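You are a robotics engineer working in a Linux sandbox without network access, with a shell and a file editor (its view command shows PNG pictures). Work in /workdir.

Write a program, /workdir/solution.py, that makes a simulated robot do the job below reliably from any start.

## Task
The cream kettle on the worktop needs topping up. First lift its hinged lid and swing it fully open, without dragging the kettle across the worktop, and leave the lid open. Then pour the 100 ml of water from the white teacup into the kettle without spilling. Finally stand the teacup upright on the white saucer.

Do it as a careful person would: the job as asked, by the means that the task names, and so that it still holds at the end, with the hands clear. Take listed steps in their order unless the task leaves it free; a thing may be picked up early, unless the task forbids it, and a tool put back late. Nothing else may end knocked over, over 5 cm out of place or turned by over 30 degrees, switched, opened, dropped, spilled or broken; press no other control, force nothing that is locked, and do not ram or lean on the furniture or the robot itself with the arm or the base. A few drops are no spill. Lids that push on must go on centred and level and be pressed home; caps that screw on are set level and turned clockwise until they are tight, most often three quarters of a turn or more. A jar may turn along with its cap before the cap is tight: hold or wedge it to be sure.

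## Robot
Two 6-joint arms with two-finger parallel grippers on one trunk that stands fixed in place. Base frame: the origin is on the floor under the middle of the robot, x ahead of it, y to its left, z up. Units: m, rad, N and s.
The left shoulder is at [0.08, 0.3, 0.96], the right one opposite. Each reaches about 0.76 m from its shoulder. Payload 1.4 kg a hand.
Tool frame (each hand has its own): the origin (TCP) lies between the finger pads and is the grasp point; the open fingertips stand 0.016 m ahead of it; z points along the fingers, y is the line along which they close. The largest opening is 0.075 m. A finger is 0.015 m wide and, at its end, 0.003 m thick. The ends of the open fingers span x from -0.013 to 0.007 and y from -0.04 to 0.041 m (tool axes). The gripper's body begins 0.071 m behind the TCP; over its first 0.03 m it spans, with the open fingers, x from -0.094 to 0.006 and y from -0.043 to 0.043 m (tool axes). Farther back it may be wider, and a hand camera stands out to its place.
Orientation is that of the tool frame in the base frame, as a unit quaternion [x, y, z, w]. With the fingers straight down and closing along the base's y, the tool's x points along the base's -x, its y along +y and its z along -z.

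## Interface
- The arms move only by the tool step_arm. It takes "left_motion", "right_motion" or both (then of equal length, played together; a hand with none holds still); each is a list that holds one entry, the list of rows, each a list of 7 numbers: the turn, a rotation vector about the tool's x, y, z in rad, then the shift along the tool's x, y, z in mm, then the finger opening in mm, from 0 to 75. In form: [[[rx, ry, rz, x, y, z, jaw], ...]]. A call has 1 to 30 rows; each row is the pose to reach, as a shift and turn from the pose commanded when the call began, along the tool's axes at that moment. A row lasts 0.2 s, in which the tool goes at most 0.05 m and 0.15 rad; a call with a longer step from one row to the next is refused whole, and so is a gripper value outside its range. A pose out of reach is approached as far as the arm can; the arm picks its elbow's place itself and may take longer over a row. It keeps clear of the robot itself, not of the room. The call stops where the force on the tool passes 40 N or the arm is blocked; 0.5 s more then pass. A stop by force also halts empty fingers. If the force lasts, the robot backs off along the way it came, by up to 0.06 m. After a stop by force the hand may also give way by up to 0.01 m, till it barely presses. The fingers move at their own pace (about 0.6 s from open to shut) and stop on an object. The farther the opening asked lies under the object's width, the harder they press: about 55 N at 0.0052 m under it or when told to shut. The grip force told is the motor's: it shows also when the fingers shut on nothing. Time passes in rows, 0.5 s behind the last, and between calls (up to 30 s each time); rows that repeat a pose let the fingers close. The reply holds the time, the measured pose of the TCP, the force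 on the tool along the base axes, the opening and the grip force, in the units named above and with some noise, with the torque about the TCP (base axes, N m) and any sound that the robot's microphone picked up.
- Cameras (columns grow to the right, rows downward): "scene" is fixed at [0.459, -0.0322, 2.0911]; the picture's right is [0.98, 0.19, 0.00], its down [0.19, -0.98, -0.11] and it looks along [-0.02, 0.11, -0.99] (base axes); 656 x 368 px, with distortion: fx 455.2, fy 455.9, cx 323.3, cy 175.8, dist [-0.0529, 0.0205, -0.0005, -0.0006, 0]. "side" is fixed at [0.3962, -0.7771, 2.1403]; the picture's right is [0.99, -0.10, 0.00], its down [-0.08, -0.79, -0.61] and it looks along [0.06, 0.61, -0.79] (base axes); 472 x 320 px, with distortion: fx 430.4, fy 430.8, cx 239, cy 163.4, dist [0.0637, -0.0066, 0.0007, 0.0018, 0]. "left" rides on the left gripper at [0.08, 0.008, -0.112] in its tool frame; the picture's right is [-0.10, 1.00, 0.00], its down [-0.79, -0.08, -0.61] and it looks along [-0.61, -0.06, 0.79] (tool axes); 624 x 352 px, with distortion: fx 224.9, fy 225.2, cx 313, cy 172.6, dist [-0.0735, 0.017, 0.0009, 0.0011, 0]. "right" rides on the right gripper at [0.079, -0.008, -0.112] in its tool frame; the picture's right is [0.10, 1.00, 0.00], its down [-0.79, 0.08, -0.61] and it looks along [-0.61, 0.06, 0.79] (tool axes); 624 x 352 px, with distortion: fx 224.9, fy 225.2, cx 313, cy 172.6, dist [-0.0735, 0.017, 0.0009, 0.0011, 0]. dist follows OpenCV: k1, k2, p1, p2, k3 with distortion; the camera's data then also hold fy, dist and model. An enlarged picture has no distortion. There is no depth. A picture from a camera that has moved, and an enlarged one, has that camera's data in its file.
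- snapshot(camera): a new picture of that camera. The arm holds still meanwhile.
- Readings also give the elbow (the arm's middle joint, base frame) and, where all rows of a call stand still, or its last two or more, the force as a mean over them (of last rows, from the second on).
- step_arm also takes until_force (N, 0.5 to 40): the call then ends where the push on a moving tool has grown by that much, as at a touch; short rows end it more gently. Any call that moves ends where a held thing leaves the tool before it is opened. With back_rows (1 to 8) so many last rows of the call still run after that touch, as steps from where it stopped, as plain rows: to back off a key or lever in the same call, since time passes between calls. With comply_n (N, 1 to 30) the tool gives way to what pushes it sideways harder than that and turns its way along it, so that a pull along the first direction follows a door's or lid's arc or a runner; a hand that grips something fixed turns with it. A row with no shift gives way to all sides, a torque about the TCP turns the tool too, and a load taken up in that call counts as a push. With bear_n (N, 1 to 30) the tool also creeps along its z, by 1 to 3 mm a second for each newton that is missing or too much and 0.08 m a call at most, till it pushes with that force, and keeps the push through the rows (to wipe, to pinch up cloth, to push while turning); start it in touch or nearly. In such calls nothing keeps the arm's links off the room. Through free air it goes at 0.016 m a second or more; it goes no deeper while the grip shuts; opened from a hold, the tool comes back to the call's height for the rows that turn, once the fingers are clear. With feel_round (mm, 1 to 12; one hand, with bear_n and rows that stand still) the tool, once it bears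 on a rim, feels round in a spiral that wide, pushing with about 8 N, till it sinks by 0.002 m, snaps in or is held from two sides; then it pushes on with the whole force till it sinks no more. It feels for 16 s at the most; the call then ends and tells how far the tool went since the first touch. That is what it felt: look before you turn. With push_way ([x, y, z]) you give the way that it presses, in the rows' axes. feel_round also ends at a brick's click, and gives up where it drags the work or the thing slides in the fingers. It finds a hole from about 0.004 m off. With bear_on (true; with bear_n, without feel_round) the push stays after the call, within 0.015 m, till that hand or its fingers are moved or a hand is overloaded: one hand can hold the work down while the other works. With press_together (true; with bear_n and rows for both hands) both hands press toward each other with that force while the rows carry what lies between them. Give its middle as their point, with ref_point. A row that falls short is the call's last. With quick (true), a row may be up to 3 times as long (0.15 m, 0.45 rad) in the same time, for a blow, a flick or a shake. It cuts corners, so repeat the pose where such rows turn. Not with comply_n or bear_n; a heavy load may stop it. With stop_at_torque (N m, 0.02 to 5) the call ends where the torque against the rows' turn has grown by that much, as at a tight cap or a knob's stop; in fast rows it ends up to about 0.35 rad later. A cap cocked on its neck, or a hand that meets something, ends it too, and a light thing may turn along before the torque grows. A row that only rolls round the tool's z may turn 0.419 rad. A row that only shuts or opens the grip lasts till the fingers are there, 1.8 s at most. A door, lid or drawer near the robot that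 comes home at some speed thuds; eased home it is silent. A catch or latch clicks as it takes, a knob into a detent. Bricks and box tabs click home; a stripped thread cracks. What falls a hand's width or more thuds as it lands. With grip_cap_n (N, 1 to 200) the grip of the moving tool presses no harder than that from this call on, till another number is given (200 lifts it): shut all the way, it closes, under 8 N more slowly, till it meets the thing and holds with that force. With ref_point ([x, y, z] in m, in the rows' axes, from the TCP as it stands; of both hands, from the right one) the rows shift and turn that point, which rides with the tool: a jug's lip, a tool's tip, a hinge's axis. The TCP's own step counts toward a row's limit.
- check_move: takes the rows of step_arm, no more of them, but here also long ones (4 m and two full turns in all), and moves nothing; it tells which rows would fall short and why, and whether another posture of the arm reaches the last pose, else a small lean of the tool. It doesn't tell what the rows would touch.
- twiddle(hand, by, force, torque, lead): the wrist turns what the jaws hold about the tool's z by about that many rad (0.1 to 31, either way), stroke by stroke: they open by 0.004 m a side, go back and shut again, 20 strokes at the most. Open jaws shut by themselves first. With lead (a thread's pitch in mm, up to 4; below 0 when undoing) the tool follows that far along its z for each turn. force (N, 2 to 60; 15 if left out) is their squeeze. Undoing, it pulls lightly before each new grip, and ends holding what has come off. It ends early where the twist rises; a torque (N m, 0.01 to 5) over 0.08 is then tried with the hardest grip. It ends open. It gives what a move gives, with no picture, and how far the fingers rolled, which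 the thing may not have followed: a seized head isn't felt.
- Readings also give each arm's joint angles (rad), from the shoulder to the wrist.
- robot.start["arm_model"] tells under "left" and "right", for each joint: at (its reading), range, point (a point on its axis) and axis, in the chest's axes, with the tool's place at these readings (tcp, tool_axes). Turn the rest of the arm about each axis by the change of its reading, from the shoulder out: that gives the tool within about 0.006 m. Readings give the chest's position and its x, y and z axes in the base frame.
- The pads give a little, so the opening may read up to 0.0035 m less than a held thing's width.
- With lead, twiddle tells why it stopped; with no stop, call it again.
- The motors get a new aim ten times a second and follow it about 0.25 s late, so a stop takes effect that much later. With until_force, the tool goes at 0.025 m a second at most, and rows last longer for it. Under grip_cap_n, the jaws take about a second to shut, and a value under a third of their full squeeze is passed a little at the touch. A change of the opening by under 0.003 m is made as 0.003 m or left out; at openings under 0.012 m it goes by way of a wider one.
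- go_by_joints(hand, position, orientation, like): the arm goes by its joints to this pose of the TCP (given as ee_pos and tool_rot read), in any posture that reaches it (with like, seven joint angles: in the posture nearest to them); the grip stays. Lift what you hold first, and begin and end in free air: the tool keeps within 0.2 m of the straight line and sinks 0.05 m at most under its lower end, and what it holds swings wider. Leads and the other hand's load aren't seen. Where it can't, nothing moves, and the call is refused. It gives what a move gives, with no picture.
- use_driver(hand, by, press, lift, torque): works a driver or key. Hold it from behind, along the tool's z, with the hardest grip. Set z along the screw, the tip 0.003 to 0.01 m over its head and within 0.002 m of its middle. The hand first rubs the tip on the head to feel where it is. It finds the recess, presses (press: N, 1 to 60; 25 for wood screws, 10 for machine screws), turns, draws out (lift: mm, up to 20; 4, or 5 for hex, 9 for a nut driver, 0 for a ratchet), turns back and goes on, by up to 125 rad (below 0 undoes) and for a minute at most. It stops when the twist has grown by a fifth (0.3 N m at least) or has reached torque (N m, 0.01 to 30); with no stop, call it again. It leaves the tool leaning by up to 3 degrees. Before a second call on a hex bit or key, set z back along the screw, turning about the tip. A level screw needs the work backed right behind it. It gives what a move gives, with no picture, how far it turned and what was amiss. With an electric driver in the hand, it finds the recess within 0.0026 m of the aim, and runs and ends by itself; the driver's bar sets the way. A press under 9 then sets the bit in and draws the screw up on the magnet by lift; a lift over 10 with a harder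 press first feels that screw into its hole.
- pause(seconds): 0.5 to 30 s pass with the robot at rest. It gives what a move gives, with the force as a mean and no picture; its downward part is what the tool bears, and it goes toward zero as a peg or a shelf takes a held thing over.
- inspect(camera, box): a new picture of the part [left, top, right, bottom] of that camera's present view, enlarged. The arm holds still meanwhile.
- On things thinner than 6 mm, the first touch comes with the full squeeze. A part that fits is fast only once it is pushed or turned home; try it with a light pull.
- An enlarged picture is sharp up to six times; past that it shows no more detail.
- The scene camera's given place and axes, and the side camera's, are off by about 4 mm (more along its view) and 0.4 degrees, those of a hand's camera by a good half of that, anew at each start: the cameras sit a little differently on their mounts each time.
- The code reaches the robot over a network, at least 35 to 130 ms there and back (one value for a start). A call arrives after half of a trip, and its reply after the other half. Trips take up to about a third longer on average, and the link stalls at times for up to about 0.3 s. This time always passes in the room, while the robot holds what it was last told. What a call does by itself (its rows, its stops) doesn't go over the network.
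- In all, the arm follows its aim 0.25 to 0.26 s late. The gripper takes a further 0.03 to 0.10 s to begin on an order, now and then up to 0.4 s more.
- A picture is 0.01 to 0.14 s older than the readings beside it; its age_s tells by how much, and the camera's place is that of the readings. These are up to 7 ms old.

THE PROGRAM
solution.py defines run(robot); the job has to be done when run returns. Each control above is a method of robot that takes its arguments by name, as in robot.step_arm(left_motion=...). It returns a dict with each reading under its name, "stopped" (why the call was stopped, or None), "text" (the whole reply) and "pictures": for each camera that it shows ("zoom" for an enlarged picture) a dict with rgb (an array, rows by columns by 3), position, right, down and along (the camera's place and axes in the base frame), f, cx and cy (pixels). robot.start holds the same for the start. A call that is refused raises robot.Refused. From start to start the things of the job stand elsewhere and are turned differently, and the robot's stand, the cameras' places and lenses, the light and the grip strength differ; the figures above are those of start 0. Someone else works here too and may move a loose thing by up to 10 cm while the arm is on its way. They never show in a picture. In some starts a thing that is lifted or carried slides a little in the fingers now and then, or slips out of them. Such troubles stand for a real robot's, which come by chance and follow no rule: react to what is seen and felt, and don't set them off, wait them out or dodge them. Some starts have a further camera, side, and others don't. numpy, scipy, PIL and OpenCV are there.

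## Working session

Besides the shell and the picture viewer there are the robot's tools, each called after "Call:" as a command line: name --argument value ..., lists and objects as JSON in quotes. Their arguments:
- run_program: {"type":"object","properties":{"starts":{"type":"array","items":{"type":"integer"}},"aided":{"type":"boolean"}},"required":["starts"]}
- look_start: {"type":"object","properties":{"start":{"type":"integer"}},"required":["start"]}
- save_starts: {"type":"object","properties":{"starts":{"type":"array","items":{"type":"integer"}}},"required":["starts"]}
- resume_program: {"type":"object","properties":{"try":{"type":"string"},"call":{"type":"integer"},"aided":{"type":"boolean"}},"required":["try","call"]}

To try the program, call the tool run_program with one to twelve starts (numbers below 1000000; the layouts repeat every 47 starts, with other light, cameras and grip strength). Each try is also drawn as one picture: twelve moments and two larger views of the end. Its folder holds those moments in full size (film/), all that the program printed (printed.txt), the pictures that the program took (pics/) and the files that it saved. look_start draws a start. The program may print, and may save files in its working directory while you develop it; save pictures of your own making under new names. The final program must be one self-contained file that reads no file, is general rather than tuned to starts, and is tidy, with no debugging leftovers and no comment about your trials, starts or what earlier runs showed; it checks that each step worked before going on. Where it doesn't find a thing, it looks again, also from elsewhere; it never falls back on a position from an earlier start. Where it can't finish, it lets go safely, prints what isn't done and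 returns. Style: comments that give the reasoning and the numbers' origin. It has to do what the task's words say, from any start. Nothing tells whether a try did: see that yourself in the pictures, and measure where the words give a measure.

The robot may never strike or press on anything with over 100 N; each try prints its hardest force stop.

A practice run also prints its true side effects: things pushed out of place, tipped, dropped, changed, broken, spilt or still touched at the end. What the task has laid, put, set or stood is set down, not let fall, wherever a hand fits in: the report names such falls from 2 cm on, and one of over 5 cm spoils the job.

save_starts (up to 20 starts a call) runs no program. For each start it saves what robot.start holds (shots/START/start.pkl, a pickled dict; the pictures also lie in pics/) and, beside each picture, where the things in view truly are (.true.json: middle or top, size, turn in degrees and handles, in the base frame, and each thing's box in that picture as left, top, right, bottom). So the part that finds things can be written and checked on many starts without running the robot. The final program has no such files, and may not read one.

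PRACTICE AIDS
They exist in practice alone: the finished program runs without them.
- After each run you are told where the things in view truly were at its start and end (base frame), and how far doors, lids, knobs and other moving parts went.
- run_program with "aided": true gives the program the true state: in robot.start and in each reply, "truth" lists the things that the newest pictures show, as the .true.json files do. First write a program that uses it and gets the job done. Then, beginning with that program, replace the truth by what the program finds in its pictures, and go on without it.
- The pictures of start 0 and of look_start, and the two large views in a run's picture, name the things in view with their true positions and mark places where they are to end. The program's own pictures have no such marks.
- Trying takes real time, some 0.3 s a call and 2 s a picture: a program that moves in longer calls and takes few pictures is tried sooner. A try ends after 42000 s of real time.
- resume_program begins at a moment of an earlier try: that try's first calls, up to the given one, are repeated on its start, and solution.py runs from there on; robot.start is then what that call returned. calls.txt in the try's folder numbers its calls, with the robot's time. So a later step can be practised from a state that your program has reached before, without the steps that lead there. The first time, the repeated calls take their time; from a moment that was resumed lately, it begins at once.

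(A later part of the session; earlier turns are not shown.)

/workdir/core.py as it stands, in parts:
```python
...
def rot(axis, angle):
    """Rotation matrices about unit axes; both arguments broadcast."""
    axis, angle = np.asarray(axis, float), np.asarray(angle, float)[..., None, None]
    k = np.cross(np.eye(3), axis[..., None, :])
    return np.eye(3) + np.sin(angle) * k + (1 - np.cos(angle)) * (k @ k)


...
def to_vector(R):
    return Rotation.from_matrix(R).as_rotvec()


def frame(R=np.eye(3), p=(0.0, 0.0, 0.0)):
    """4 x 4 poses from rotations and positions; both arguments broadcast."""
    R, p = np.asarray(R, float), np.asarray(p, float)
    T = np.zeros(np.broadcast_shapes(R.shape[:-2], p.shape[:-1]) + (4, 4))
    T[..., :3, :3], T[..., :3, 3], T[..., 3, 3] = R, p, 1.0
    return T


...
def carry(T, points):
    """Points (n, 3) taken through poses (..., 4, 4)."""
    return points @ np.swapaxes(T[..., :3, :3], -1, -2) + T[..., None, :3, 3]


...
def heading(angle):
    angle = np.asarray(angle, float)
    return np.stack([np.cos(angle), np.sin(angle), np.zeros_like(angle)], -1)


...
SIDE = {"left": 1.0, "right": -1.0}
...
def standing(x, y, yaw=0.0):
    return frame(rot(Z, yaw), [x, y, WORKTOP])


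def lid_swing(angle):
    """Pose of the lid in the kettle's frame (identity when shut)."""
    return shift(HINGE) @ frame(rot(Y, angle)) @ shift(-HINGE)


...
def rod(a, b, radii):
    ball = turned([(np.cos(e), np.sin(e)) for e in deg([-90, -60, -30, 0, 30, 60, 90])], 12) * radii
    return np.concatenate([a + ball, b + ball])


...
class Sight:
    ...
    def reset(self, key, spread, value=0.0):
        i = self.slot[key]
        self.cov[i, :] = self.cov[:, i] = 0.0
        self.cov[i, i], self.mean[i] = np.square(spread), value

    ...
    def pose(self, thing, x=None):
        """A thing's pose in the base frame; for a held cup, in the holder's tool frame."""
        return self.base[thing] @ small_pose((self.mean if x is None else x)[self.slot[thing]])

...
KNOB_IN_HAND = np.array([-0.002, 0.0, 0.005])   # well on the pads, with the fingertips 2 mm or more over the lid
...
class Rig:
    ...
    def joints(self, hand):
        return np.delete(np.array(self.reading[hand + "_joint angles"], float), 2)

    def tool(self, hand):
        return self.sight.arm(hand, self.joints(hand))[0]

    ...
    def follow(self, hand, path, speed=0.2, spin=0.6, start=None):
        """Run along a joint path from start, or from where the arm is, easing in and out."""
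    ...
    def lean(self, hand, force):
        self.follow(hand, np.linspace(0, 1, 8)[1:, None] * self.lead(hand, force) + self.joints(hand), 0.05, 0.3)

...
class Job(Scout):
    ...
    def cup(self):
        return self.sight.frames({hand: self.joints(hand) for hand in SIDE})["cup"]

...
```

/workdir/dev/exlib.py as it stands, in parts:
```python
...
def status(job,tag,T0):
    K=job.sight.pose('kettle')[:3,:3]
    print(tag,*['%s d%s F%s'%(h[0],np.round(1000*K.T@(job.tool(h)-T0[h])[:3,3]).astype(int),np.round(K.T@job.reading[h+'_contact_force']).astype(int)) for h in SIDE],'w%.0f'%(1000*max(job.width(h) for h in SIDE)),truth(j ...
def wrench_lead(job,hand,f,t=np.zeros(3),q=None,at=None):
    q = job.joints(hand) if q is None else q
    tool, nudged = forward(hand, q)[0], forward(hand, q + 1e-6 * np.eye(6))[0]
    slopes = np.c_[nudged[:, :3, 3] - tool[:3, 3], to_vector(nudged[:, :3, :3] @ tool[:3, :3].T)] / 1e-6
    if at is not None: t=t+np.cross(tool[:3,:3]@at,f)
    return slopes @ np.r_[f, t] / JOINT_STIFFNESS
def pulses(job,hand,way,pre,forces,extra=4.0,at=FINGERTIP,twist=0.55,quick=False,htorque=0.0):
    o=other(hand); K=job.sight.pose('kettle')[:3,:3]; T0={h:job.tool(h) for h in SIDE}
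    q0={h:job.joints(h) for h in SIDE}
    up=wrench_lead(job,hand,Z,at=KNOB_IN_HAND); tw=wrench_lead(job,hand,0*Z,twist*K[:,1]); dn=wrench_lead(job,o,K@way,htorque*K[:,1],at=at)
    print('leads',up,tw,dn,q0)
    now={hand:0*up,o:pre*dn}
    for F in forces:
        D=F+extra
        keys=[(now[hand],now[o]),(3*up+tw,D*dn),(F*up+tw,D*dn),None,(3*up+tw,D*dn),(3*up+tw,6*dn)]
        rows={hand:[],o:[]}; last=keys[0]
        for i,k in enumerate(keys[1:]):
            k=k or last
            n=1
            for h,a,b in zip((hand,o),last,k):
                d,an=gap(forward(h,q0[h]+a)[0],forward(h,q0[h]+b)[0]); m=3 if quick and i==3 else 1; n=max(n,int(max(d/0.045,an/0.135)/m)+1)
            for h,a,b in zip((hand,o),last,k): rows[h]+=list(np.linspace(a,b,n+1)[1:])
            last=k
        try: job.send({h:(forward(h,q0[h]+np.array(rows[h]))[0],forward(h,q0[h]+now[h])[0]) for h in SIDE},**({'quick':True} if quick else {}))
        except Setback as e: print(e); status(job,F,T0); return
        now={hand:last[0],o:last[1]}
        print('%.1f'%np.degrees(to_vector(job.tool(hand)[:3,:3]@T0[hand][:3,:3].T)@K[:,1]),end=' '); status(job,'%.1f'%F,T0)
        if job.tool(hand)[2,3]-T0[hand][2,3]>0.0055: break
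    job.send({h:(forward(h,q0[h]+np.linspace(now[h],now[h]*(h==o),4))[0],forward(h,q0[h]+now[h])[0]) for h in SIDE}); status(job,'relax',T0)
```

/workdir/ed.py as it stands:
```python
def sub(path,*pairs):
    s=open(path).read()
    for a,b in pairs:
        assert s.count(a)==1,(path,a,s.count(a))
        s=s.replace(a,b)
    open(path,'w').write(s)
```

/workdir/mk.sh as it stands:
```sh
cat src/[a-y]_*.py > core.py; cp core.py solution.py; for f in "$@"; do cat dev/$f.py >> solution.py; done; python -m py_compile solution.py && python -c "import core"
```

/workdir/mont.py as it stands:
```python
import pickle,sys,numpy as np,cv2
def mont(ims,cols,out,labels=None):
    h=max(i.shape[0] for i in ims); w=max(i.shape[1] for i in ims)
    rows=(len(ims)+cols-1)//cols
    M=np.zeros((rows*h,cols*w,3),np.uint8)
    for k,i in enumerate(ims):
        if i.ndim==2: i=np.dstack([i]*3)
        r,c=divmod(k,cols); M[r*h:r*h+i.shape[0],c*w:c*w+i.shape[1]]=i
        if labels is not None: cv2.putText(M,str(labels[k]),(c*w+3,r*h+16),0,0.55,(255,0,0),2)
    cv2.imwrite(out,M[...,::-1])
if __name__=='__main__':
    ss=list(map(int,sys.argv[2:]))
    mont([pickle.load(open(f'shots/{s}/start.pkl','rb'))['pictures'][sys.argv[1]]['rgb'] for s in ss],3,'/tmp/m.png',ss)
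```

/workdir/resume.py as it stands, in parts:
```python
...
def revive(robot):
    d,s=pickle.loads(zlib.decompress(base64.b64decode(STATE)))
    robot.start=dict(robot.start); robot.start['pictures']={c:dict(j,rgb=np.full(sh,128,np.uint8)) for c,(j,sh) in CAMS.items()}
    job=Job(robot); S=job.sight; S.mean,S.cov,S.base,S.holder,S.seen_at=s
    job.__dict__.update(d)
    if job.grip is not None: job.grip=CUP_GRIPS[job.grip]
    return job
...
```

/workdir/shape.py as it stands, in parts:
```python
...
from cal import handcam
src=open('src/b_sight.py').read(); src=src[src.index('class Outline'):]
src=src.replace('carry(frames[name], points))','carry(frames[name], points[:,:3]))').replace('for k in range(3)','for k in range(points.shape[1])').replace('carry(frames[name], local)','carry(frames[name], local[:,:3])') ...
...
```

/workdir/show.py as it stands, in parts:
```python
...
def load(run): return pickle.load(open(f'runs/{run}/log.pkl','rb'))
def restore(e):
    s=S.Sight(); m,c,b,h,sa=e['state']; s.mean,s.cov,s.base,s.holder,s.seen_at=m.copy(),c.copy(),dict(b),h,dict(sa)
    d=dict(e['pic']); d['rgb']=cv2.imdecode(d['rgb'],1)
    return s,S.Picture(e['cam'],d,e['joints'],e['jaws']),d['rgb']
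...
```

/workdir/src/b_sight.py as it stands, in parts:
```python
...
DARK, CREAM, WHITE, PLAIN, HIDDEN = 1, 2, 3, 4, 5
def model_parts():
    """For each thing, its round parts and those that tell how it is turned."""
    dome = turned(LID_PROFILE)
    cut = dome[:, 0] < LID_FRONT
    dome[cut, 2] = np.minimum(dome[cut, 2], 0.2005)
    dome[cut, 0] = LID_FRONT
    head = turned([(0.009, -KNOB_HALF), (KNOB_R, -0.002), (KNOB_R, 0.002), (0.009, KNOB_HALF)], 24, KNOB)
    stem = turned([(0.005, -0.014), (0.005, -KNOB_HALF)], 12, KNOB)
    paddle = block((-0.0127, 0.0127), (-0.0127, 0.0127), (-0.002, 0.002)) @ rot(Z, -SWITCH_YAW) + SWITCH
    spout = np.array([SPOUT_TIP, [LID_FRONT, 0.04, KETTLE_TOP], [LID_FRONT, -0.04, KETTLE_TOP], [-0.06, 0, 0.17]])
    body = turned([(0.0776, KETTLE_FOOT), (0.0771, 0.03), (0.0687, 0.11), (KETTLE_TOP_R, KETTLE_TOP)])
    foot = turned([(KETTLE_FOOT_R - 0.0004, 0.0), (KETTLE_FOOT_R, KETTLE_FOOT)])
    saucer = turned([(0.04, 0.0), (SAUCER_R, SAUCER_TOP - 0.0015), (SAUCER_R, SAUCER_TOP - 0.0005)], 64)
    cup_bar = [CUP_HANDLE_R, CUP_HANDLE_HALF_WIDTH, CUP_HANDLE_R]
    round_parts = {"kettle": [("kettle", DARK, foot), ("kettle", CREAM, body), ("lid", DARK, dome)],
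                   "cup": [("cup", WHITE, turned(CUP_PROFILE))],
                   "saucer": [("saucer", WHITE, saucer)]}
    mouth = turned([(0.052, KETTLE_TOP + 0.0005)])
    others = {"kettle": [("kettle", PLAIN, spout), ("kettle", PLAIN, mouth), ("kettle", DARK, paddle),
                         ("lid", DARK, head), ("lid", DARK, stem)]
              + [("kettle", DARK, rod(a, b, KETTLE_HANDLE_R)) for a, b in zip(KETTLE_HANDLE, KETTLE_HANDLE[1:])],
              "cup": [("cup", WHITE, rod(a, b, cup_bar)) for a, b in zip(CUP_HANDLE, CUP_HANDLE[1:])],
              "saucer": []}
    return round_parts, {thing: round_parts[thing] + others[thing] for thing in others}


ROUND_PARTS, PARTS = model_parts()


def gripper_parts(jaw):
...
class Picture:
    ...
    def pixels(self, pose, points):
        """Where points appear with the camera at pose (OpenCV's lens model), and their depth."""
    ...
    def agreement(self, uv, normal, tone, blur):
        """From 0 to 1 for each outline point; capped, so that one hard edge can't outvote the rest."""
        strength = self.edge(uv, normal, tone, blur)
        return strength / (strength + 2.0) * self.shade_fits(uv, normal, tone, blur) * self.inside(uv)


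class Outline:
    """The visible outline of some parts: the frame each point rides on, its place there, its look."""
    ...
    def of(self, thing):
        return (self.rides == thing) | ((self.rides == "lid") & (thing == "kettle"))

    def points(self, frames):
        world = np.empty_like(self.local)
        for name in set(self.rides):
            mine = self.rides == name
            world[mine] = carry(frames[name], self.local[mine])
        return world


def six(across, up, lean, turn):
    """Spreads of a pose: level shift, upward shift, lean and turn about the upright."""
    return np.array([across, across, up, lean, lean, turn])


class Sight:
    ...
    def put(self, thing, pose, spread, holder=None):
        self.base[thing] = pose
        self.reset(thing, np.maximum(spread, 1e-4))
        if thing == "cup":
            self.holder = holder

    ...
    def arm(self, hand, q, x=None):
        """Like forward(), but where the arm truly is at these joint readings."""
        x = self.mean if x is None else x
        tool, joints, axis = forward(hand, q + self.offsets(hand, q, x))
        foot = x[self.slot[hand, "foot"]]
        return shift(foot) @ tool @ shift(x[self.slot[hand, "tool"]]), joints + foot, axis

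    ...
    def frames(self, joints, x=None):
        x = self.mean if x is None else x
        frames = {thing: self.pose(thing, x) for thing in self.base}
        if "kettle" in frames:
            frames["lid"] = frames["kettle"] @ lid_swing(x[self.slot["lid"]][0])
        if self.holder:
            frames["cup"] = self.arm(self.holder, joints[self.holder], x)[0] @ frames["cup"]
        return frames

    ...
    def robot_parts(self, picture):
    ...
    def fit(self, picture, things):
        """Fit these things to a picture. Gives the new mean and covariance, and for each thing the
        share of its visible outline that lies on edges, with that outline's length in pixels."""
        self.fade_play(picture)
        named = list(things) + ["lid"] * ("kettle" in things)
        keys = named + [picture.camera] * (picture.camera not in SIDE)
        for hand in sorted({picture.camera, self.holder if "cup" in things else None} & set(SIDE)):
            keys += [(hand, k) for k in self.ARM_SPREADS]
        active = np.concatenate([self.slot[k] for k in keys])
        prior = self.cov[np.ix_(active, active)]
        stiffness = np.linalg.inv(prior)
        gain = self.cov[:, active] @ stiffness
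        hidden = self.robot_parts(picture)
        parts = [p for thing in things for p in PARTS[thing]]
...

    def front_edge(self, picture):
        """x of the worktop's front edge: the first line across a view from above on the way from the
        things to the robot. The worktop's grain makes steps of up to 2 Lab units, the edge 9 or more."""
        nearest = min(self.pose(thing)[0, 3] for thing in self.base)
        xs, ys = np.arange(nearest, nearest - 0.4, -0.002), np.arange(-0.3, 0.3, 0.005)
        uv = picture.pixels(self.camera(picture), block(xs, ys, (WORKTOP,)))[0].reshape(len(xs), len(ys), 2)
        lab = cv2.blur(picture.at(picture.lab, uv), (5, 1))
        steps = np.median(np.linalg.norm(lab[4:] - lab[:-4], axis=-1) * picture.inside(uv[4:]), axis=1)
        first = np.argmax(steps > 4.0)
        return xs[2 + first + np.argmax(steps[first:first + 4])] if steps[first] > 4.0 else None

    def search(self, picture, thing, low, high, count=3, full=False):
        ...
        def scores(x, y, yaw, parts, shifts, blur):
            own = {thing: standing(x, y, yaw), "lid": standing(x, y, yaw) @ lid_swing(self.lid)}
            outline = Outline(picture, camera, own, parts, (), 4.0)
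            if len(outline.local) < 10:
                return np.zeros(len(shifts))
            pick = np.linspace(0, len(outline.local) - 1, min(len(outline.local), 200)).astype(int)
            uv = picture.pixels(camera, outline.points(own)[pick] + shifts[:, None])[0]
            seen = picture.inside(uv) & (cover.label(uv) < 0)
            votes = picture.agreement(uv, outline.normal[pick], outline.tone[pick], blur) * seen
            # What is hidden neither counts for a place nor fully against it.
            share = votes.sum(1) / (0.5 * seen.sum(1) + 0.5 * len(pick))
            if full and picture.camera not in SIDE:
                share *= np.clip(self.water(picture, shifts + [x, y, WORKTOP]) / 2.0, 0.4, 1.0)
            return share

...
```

Call:
resume_program --try "035_start33" --call 57 --aided true

```text
start 33: the program ran to its end; ended at 124 s after 26 calls; force stops 0; side effects: kettle lid is still touched; kettle is still touched; picture: runs/039_start33/film.png
truly, at the start (base frame, m): kettle lid middle [0.535, 0.001, 1.109], turned to -0.0 degrees (shut 0.0, open 82.0); teacup middle [0.469, 0.263, 0.941], turned -171.0 degrees; kettle middle [0.561, -0.009, 1.008], turned -21.0 degrees; saucer middle [0.519, -0.363, 0.92], turned 1.0 degrees; dishwasher start button middle [0.4, -0.17, 0.771], slid to -0.0 (shut 0.0, open 0.002); dishwasher power button middle [0.4, 0.17, 0.771], slid to -0.0 (shut 0.0, open 0.002); dishwasher program dial middle [0.391, 0.11, 0.777], turned to 0.0 degrees (shut 0.0, open 240.0); kettle switch middle [0.548, -0.108, 0.932], turned to -0.0 degrees (shut 0.0, open 14.0); top right waiters' station drawer middle [0.626, -0.472, 0.788], slid to 0.0 (shut 0.0, open 0.475); kettle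 base middle [0.728, -0.304, 0.921], turned -90.0 degrees; second right waiters' station drawer middle [0.626, -0.472, 0.642], slid to 0.0 (shut 0.0, open 0.475)
truly, at the end (base frame, m): kettle lid middle [0.536, 0.001, 1.109], turned to 0.0 degrees (shut 0.0, open 82.0); teacup middle [0.469, 0.263, 0.941], turned -171.0 degrees; kettle middle [0.562, -0.01, 1.008], turned -22.0 degrees; saucer middle [0.519, -0.363, 0.92], turned 1.0 degrees; lid middle [0.898, 0.15, 1.12], turned -90.0 degrees; kettle base middle [0.728, -0.304, 0.921], turned -90.0 degrees; water bottle middle [0.898, 0.15, 1.016], turned -90.0 degrees; ramekin middle [0.908, 0.0, 0.933], turned 180.0 degrees; dishwasher tablet middle [0.908, 0.014, 0.925], turned 180.0 degrees; dishwasher tablet middle [0.908, -0.014, 0.925], turned 180.0 degrees
truly, parts that move: kettle lid turns from 0 (shut) to 82 (open) degrees: -0 at the start, -0 to 0.1 on the way, 0 at the end; dishwasher start button slides from 0 (shut) to 2 (open) mm: -0 at the start, -0 to -0 on the way, -0 at the end; dishwasher power button slides from 0 (shut) to 2 (open) mm: -0 at the start, -0 to -0 on the way, -0 at the end; dishwasher program dial turns from 0 (shut) to 240 (open) degrees: 0 at the start, 0 to 0 on the way, 0 at the end; kettle switch turns from 0 (shut) to 14 (open) degrees: -0 at the start, -0 to -0 on the way, -0 at the end; top right waiters' station drawer slides from 0 (shut) to 475 (open) mm: 0 at the start, 0 to 0 on the way, 0 at the end; second right waiters' station drawer slides from 0 (shut) to 475 (open) mm: 0 at the start, 0 to 0 on the way, 0 at the end
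leads [ 0.    -0.006 -0.005 -0.017 -0.002  0.   ] [ 0.     0.005  0.005  0.041 -0.004  0.054] [-0.     0.006  0.006  0.02  -0.002 -0.   ] {'left': array([ 0.803,  0.   ,  1.944, -0.241,  2.239,  0.134]), 'right': array([ 0.328,  0.393,  1.473, -0.183,  0.585, -0.077])}
0.2 6.0 l d[ 0  0 -1] F[-5  0  4] r d[0 0 1] F[-2 -3 -1] w23 lid 0.1 piv [0.589, -0.02, 1.109] tilt 0 yaw -21.0
0.4 6.7 l d[ 0  0 -1] F[-1  0  8] r d[0 0 1] F[-2 -3 -2] w23 lid 0.1 piv [0.589, -0.021, 1.109] tilt 0 yaw -21.0
0.4 7.5 l d[ 0 -1 -1] F[-4  1  5] r d[0 0 0] F[-4 -5 -3] w23 lid 0.1 piv [0.589, -0.021, 1.109] tilt 0 yaw -21.0
0.4 8.4 l d[ 0  0 -1] F[-2 -1  7] r d[0 0 0] F[-2 -4 -2] w23 lid 0.1 piv [0.589, -0.021, 1.109] tilt 0 yaw -21.0
0.5 9.4 l d[ 0  0 -2] F[-1 -2  7] r d[0 0 0] F[-5 -5 -5] w23 lid 0.1 piv [0.589, -0.021, 1.109] tilt 0 yaw -21.0
0.7 10.6 l d[ 0  1 -2] F[-3  0  8] r d[ 1 -1  1] F[-3 -3 -2] w23 lid 0.1 piv [0.589, -0.021, 1.109] tilt 0 yaw -21.0
0.8 11.8 l d[ 0  0 -2] F[-3  1  4] r d[ 1 -1  1] F[2 0 0] w23 lid 0.1 piv [0.589, -0.021, 1.109] tilt 0 yaw -22.0
1.0 13.3 l d[ 0  1 -1] F[-3  0  5] r d[1 0 0] F[-2 -2 -1] w23 lid 0.1 piv [0.589, -0.021, 1.109] tilt 0 yaw -22.0
1.0 14.9 l d[ 0  1 -1] F[-1 -1  8] r d[0 0 0] F[0 0 0] w23 lid 0.1 piv [0.59, -0.021, 1.109] tilt 0 yaw -22.0
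1.1 16.6 l d[ 0  0 -1] F[-1  1  4] r d[1 0 1] F[-2 -3 -1] w23 lid 0.1 piv [0.59, -0.021, 1.109] tilt 0 yaw -22.0
1.2 18.6 l d[ 0 -1 -1] F[-3  2  4] r d[0 0 0] F[-2 -3 -2] w23 lid 0.1 piv [0.59, -0.021, 1.109] tilt 0 yaw -22.0
1.4 20.9 l d[ 0  1 -2] F[ 0 -2  8] r d[0 0 1] F[-1 -2 -2] w23 lid 0.0 piv [0.59, -0.021, 1.109] tilt 0 yaw -22.0
the arm stopped (stopped in row 9 (left hand): the arm was blocked; the commanded pose is now the measured one)
23.375855955281885 l d[ 4 -3  1] F[-3  1  1] r d[ 1 -1  0] F[0 0 0] w23 lid 0.0 piv [0.589, -0.021, 1.109] tilt 0 yaw -22.0
```

```bash
cd /workdir && cat > dev/ex.py <<'E'

def experiment(robot):
    job=revive(robot); T0={h:job.tool(h) for h in SIDE}; hand='right'
    job.sight.reset('lid',1e-3,0.0); K=job.sight.pose('kettle')
    job.lean('left',-4*Z+1.4*K[:3,0]); status(job,'press',T0)
    q0=job.joints(hand); up=wrench_lead(job,hand,Z,at=KNOB_IN_HAND); tw=wrench_lead(job,hand,0*Z,0.6*K[:3,1])
    now=0*up
    for F in (3,5,6,7,8,9,10,11,12,13,14):
        job.follow(hand,[q0+F*up+tw],start=q0+now); now=F*up+tw
        print(np.round(K[:3,:3].T@job.reading[hand+'_ft_torque'],2),'%.1f'%np.degrees(to_vector(job.tool(hand)[:3,:3]@T0[hand][:3,:3].T)@K[:3,1]),job.joints(hand)-q0,end=' '); status(job,F,T0)
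        if job.tool(hand)[2,3]-T0[hand][2,3]>0.007: break
E
sh mk.sh trace state exlib ex; grep -c . runs/039_start33/calls.txt; tail -28 runs/039_start33/calls.txt | grep step | tr '\n' ';'
```

```text
83
56 85.7 s step_arm;58 87.5 s step_arm;60 89.6 s step_arm;62 91.6 s step_arm;64 94.0 s step_arm;66 96.5 s step_arm;68 99.4 s step_arm;70 102.3 s step_arm;72 105.5 s step_arm;74 109.2 s step_arm;76 112.8 s step_arm;78 116.9 s step_arm;80 121.4 s step_arm;82 123.8 s step_arm;
```

Call:
resume_program --try "035_start33" --call 57 --aided true

```text
start 33: the program ran to its end; ended at 102 s after 22 calls; force stops 0; side effects: kettle lid is still touched; kettle is still touched; picture: runs/040_start33/film.png
truly, at the start (base frame, m): kettle lid middle [0.535, 0.001, 1.109], turned to -0.0 degrees (shut 0.0, open 82.0); teacup middle [0.469, 0.263, 0.941], turned -171.0 degrees; kettle middle [0.561, -0.009, 1.008], turned -21.0 degrees; saucer middle [0.519, -0.363, 0.92], turned 1.0 degrees; dishwasher start button middle [0.4, -0.17, 0.771], slid to -0.0 (shut 0.0, open 0.002); dishwasher power button middle [0.4, 0.17, 0.771], slid to -0.0 (shut 0.0, open 0.002); dishwasher program dial middle [0.391, 0.11, 0.777], turned to 0.0 degrees (shut 0.0, open 240.0); kettle switch middle [0.548, -0.108, 0.932], turned to -0.0 degrees (shut 0.0, open 14.0); top right waiters' station drawer middle [0.626, -0.472, 0.788], slid to 0.0 (shut 0.0, open 0.475); kettle base middle [0.728, -0.304, 0.921], turned -90.0 degrees; second right waiters' station drawer middle [0.626, -0.472, 0.642], slid to 0.0 (shut 0.0, open 0.475)
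truly, at the end (base frame, m): kettle lid middle [0.536, 0.0, 1.113], turned to 3.8 degrees (shut 0.0, open 82.0); teacup middle [0.469, 0.263, 0.941], turned -171.0 degrees; kettle middle [0.561, -0.011, 1.008], turned -22.0 degrees; saucer middle [0.519, -0.363, 0.92], turned 1.0 degrees; lid middle [0.898, 0.15, 1.12], turned -90.0 degrees; kettle base middle [0.728, -0.304, 0.921], turned -90.0 degrees; water bottle middle [0.898, 0.15, 1.016], turned -90.0 degrees; ramekin middle [0.908, 0.0, 0.933], turned 180.0 degrees; dishwasher tablet middle [0.908, 0.014, 0.925], turned 180.0 degrees; dishwasher tablet middle [0.908, -0.014, 0.925], turned 180.0 degrees
truly, parts that move: kettle lid turns from 0 (shut) to 82 (open) degrees: -0 at the start, -0 to 3.8 on the way, 3.8 at the end; dishwasher start button slides from 0 (shut) to 2 (open) mm: -0 at the start, -0 to -0 on the way, -0 at the end; dishwasher power button slides from 0 (shut) to 2 (open) mm: -0 at the start, -0 to -0 on the way, -0 at the end; dishwasher program dial turns from 0 (shut) to 240 (open) degrees: 0 at the start, 0 to 0 on the way, 0 at the end; kettle switch turns from 0 (shut) to 14 (open) degrees: -0 at the start, -0 to -0 on the way, -0 at the end; top right waiters' station drawer slides from 0 (shut) to 475 (open) mm: 0 at the start, 0 to 0 on the way, 0 at the end; second right waiters' station drawer slides from 0 (shut) to 475 (open) mm: 0 at the start, 0 to 0 on the way, 0 at the end
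press l d[ 0  0 -2] F[-3 -1  9] r d[ 0  0 -1] F[-4 -4  1] w23 lid 0.0 piv [0.589, -0.021, 1.109] tilt 0 yaw -21.0
[-0.02 -0.52  0.13] 0.4 [ 0.    -0.001 -0.002  0.003  0.001  0.007] 3 l d[ 0  0 -2] F[-3  0  8] r d[0 0 0] F[-1 -1  0] w23 lid 0.1 piv [0.589, -0.021, 1.109] tilt 0 yaw -21.0
[ 0.1  -0.6   0.04] 0.4 [ 0.    -0.001 -0.005  0.007  0.     0.005] 5 l d[ 0  0 -2] F[-2  0  9] r d[0 0 1] F[-3 -3 -5] w23 lid 0.1 piv [0.589, -0.021, 1.109] tilt 0 yaw -21.0
[ 0.13 -0.55  0.02] 0.3 [ 0.    -0.001 -0.007  0.008  0.     0.005] 6 l d[ 0  0 -2] F[-2 -1  9] r d[0 0 2] F[-3 -3 -5] w23 lid 0.1 piv [0.589, -0.021, 1.109] tilt 0 yaw -21.0
[ 0.08 -0.49  0.05] 0.3 [ 0.    -0.001 -0.007  0.008  0.     0.005] 7 l d[ 0  0 -2] F[-2  0  9] r d[0 0 2] F[-1 -2 -5] w23 lid 0.1 piv [0.589, -0.021, 1.109] tilt 0 yaw -21.0
[ 0.15 -0.57  0.06] 0.4 [ 0.    -0.001 -0.007  0.008  0.001  0.007] 8 l d[ 0  0 -2] F[-1  0  9] r d[0 0 2] F[-2 -4 -8] w23 lid 0.1 piv [0.589, -0.021, 1.109] tilt 0 yaw -21.0
[ 0.08 -0.56 -0.01] 0.5 [ 0.    -0.001 -0.01   0.012  0.     0.007] 9 l d[ 0  0 -2] F[-2  1  8] r d[0 0 2] F[ -4  -2 -10] w23 lid 0.2 piv [0.589, -0.021, 1.109] tilt 0 yaw -21.0
[ 0.07 -0.53  0.  ] 0.6 [ 0.    -0.001 -0.01   0.012  0.     0.009] 10 l d[ 0  0 -2] F[-3  1  8] r d[0 0 2] F[-3 -2 -9] w23 lid 0.2 piv [0.589, -0.021, 1.109] tilt 0 yaw -22.0
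[ 0.05 -0.49  0.07] 0.5 [ 0.    -0.001 -0.01   0.01   0.     0.009] 11 l d[ 0  0 -2] F[-2  0  8] r d[0 0 3] F[-2 -2 -9] w23 lid 0.2 piv [0.589, -0.021, 1.109] tilt 0 yaw -22.0
[ 0.13 -0.44 -0.09] 0.7 [ 0.    -0.001 -0.01   0.008  0.     0.014] 12 l d[ 0  0 -2] F[-2  0  8] r d[0 0 3] F[ -7  -6 -12] w23 lid 0.3 piv [0.589, -0.021, 1.109] tilt 0 yaw -22.0
[-0.33  0.39  0.19] 2.5 [-0.003 -0.003 -0.012 -0.012  0.007  0.065] 13 l d[ 0  0 -2] F[-2 -1  8] r d[1 0 8] F[ 1  0 -9] w23 lid 3.8 piv [0.589, -0.022, 1.109] tilt 0 yaw -22.0
```

```bash
cd /workdir && python - <<'E'
from ed import sub
sub('dev/exlib.py',
("keys=[(now[hand],now[o]),(3*up+tw,D*dn),(F*up+tw,D*dn),None,(3*up+tw,D*dn),(3*up+tw,6*dn)]",
 "tw=tw0*(1+to_vector(job.tool(hand)[:3,:3]@T0[hand][:3,:3].T)@K[:,1]*10/twist*np.array([0,0,0,0,0,1]))\n        keys=[(now[hand],now[o]),(3*up+tw,D*dn),(F*up+tw,D*dn),None,None,None,(3*up+tw,D*dn),(3*up+tw,6*dn)]"),
("if quick and i==3","if quick and i==5"),
("    now={hand:0*up,o:pre*dn}","    now={hand:0*up,o:pre*dn}; tw0=tw"),
("        D=F+extra","        D=max(F+extra,8)"))
E
cat > dev/ex.py <<'E'

def experiment(robot):
    job=revive(robot); job.sight.reset('lid',1e-3,0.0)
    pulses(job,'right',np.array([0.17,0,-1]),4,9*1.1**np.arange(11),extra=0,twist=0.6)
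E
sh mk.sh trace state exlib ex
```

```text
(no output)
```

Call:
resume_program --try "035_start33" --call 57 --aided true

```text
start 33: the program ran to its end; ended at 101 s after 12 calls; force stops 0; side effects: kettle lid is still touched; kettle is still touched; picture: runs/041_start33/film.png
truly, at the start (base frame, m): kettle lid middle [0.535, 0.001, 1.109], turned to -0.0 degrees (shut 0.0, open 82.0); teacup middle [0.469, 0.263, 0.941], turned -171.0 degrees; kettle middle [0.561, -0.009, 1.008], turned -21.0 degrees; saucer middle [0.519, -0.363, 0.92], turned 1.0 degrees; dishwasher start button middle [0.4, -0.17, 0.771], slid to -0.0 (shut 0.0, open 0.002); dishwasher power button middle [0.4, 0.17, 0.771], slid to -0.0 (shut 0.0, open 0.002); dishwasher program dial middle [0.391, 0.11, 0.777], turned to 0.0 degrees (shut 0.0, open 240.0); kettle switch middle [0.548, -0.108, 0.932], turned to -0.0 degrees (shut 0.0, open 14.0); top right waiters' station drawer middle [0.626, -0.472, 0.788], slid to 0.0 (shut 0.0, open 0.475); kettle base middle [0.728, -0.304, 0.921], turned -90.0 degrees; second right waiters' station drawer middle [0.626, -0.472, 0.642], slid to 0.0 (shut 0.0, open 0.475)
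truly, at the end (base frame, m): kettle lid middle [0.536, 0.0, 1.111], turned to 2.5 degrees (shut 0.0, open 82.0); teacup middle [0.469, 0.263, 0.941], turned -171.0 degrees; kettle middle [0.562, -0.011, 1.008], turned -22.0 degrees; saucer middle [0.519, -0.363, 0.92], turned 1.0 degrees; lid middle [0.898, 0.15, 1.12], turned -90.0 degrees; kettle base middle [0.728, -0.304, 0.921], turned -90.0 degrees; water bottle middle [0.898, 0.15, 1.016], turned -90.0 degrees; ramekin middle [0.908, 0.0, 0.933], turned 180.0 degrees; dishwasher tablet middle [0.908, 0.014, 0.925], turned 180.0 degrees; dishwasher tablet middle [0.908, -0.014, 0.925], turned 180.0 degrees
truly, parts that move: kettle lid turns from 0 (shut) to 82 (open) degrees: -0 at the start, -0 to 6.4 on the way, 2.5 at the end; dishwasher start button slides from 0 (shut) to 2 (open) mm: -0 at the start, -0 to -0 on the way, -0 at the end; dishwasher power button slides from 0 (shut) to 2 (open) mm: -0 at the start, -0 to -0 on the way, -0 at the end; dishwasher program dial turns from 0 (shut) to 240 (open) degrees: 0 at the start, 0 to 0 on the way, 0 at the end; kettle switch turns from 0 (shut) to 14 (open) degrees: -0 at the start, -0 to -0 on the way, -0 at the end; top right waiters' station drawer slides from 0 (shut) to 475 (open) mm: 0 at the start, 0 to 0 on the way, 0 at the end; second right waiters' station drawer slides from 0 (shut) to 475 (open) mm: 0 at the start, 0 to 0 on the way, 0 at the end
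leads [ 0.    -0.006 -0.005 -0.017 -0.002  0.   ] [ 0.     0.006  0.006  0.045 -0.004  0.059] [-0.     0.006  0.006  0.02  -0.002 -0.   ] {'left': array([ 0.803,  0.   ,  1.944, -0.241,  2.239,  0.134]), 'right': array([ 0.328,  0.393,  1.473, -0.183,  0.585, -0.077])}
0.4 9.0 l d[ 0  0 -1] F[-3 -1  5] r d[ 1 -1  0] F[-1 -2 -2] w23 lid 0.1 piv [0.589, -0.02, 1.109] tilt 0 yaw -21.0
0.7 9.9 l d[ 0  0 -1] F[-1  1  6] r d[0 0 0] F[-2 -2 -1] w23 lid 0.1 piv [0.589, -0.021, 1.109] tilt 0 yaw -21.0
1.1 10.9 l d[ 0  0 -2] F[ 1 -1  8] r d[0 0 1] F[-1 -1  0] w23 lid 0.1 piv [0.589, -0.021, 1.109] tilt 0 yaw -22.0
3.8 12.0 l d[ 0  1 -1] F[-1 -1  7] r d[1 0 5] F[ 0  0 -1] w23 lid 3.9 piv [0.589, -0.023, 1.109] tilt 0 yaw -22.0
6.2 13.2 l d[ 0  1 -1] F[-3  0  7] r d[ 2 -1  9] F[-4 -4 -3] w23 lid 6.4 piv [0.588, -0.024, 1.109] tilt 0 yaw -23.0
relax l d[ 0  1 -1] F[-2  0  6] r d[ 2 -1  2] F[-2 -2  0] w23 lid 2.5 piv [0.59, -0.023, 1.109] tilt 0 yaw -22.0
```

```bash
cd /workdir && cp -r src /tmp/src_v1 && python - <<'E'
from ed import sub
sub('src/b_sight.py',
("""              "cup": [("cup", WHITE, rod(a, b, cup_bar))""","""              "cup": [("handle", WHITE, rod(a, b, cup_bar))"""),
("ROUND_PARTS, PARTS = model_parts()\n","ROUND_PARTS, PARTS = model_parts()\nFITTING = {\"kettle\": \"lid\", \"cup\": \"handle\"}       # parts that ride on frames of their own\n"),
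("""        return (self.rides == thing) | ((self.rides == "lid") & (thing == "kettle"))""",
 """        return (self.rides == thing) | (self.rides == FITTING.get(thing))"""),
("""            frames["cup"] = self.arm(self.holder, joints[self.holder], x)[0] @ frames["cup"]
        return frames""","""            frames["cup"] = self.arm(self.holder, joints[self.holder], x)[0] @ frames["cup"]
        return dict(frames, handle=frames.get("cup"))"""),
("""        named = list(things) + ["lid"] * ("kettle" in things)
        keys = named + [picture.camera] * (picture.camera not in SIDE)""",
"""        named = list(things) + [FITTING[thing] for thing in things if thing in FITTING]
        keys = [key for key in named + [picture.camera] if key in self.slot]"""),
("""            own = {thing: standing(x, y, yaw), "lid": standing(x, y, yaw) @ lid_swing(self.lid)}
""","""            pose = standing(x, y, yaw)
            own = {thing: pose, "handle": pose, "lid": pose @ lid_swing(self.lid)}
"""),
("""    def front_edge(self""",'''    def handle_marks(self, picture, turns):
        """For each of these turns of the cup about its axis, by how many pixels more of its handle's
        outline lies on edges than would by chance."""
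        camera, frames, hidden = self.camera(picture), self.frames(picture.joints), self.robot_parts(picture)
        if "kettle" in frames:
            hidden += [carry(frames[name], points) for name, _, points in PARTS["kettle"]]
        marks = []
        for turn in turns:
            frames["handle"] = frames["cup"] @ frame(rot(Z, turn))
            outline = Outline(picture, camera, frames, PARTS["cup"], hidden, 2.0)
            mine = outline.rides == "handle"
            uv, normal = picture.pixels(camera, outline.points(frames)[mine])[0], outline.normal[mine]
            votes = picture.agreement(uv + np.array([-1.5, 0, 1.5])[:, None, None] * normal, normal, WHITE, 1.2)
            marks.append(2.0 * (votes.max(0) - CHANCE).sum())
        return np.array(marks)

    def front_edge(self'''),
("def six(across","CHANCE = 0.2\n\n\ndef six(across"),
)
E
sh mk.sh trace spy; cat > t_handle.py <<'E'
"""t_handle.py RUN...: the handle scan on every fixed-camera close-up of the standing cup."""
import sys,numpy as np,time,core as S
from show import load,restore
turns=np.radians(np.arange(0,360,2))
for run in sys.argv[1:]:
    L=load(run); seen=set()
    for i,e in enumerate(L):
        T={t['name']:t for t in e['truth'] or []}
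        if e['cam'] in S.SIDE or 'teacup' not in T or e['state'][3] or 'cup' not in e['state'][2] or e['pic']['f']<900: continue
        s,P,rgb=restore(e); t=T['teacup']; yaw=np.radians(t['yaw']); c=np.array(t['centre'])-0.013*S.heading(yaw)-0.031*S.Z
        uv=P.pixels(s.camera(P),c[None]+0.03*S.Z)[0][0]
        key=(e['cam'],tuple(np.round(c[:2],2)),t['yaw'])
        if np.abs(uv-P.size/2).max()>70 or key in seen: continue
        seen.add(key)
        s.put('cup',S.frame(S.rot(S.Z,yaw+2),c),S.six(.004,0,0,0)); s.mean,s.cov,_=s.fit(P,['cup'])
        t0=time.time(); m=s.handle_marks(P,turns); off=(np.degrees(turns+2)+180)%360-180
        print(run,i,e['cam'],'err %.0f best %.0f other %.0f  %.1fs'%(off[m.argmax()],m.max(),m[np.abs(off)>20].max(),time.time()-t0))
E
python t_handle.py 035_start33 035_start1
```

```text
035_start33 7 scene err -1 best 85 other -1  0.8s
035_start33 8 side err 1 best 45 other 11  0.8s
035_start33 78 scene err 1 best 80 other -4  0.9s
035_start33 79 side err 1 best 16 other -0  0.8s
035_start1 7 scene err -1 best 59 other -1  0.8s
035_start1 8 side err -1 best 39 other -1  0.9s
035_start1 62 scene err -1 best 49 other -1  0.9s
035_start1 63 side err 1 best 39 other -2  0.9s
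035_start1 82 scene err -1 best 47 other -0  0.9s
035_start1 83 side err 3 best 51 other 0  0.9s
```

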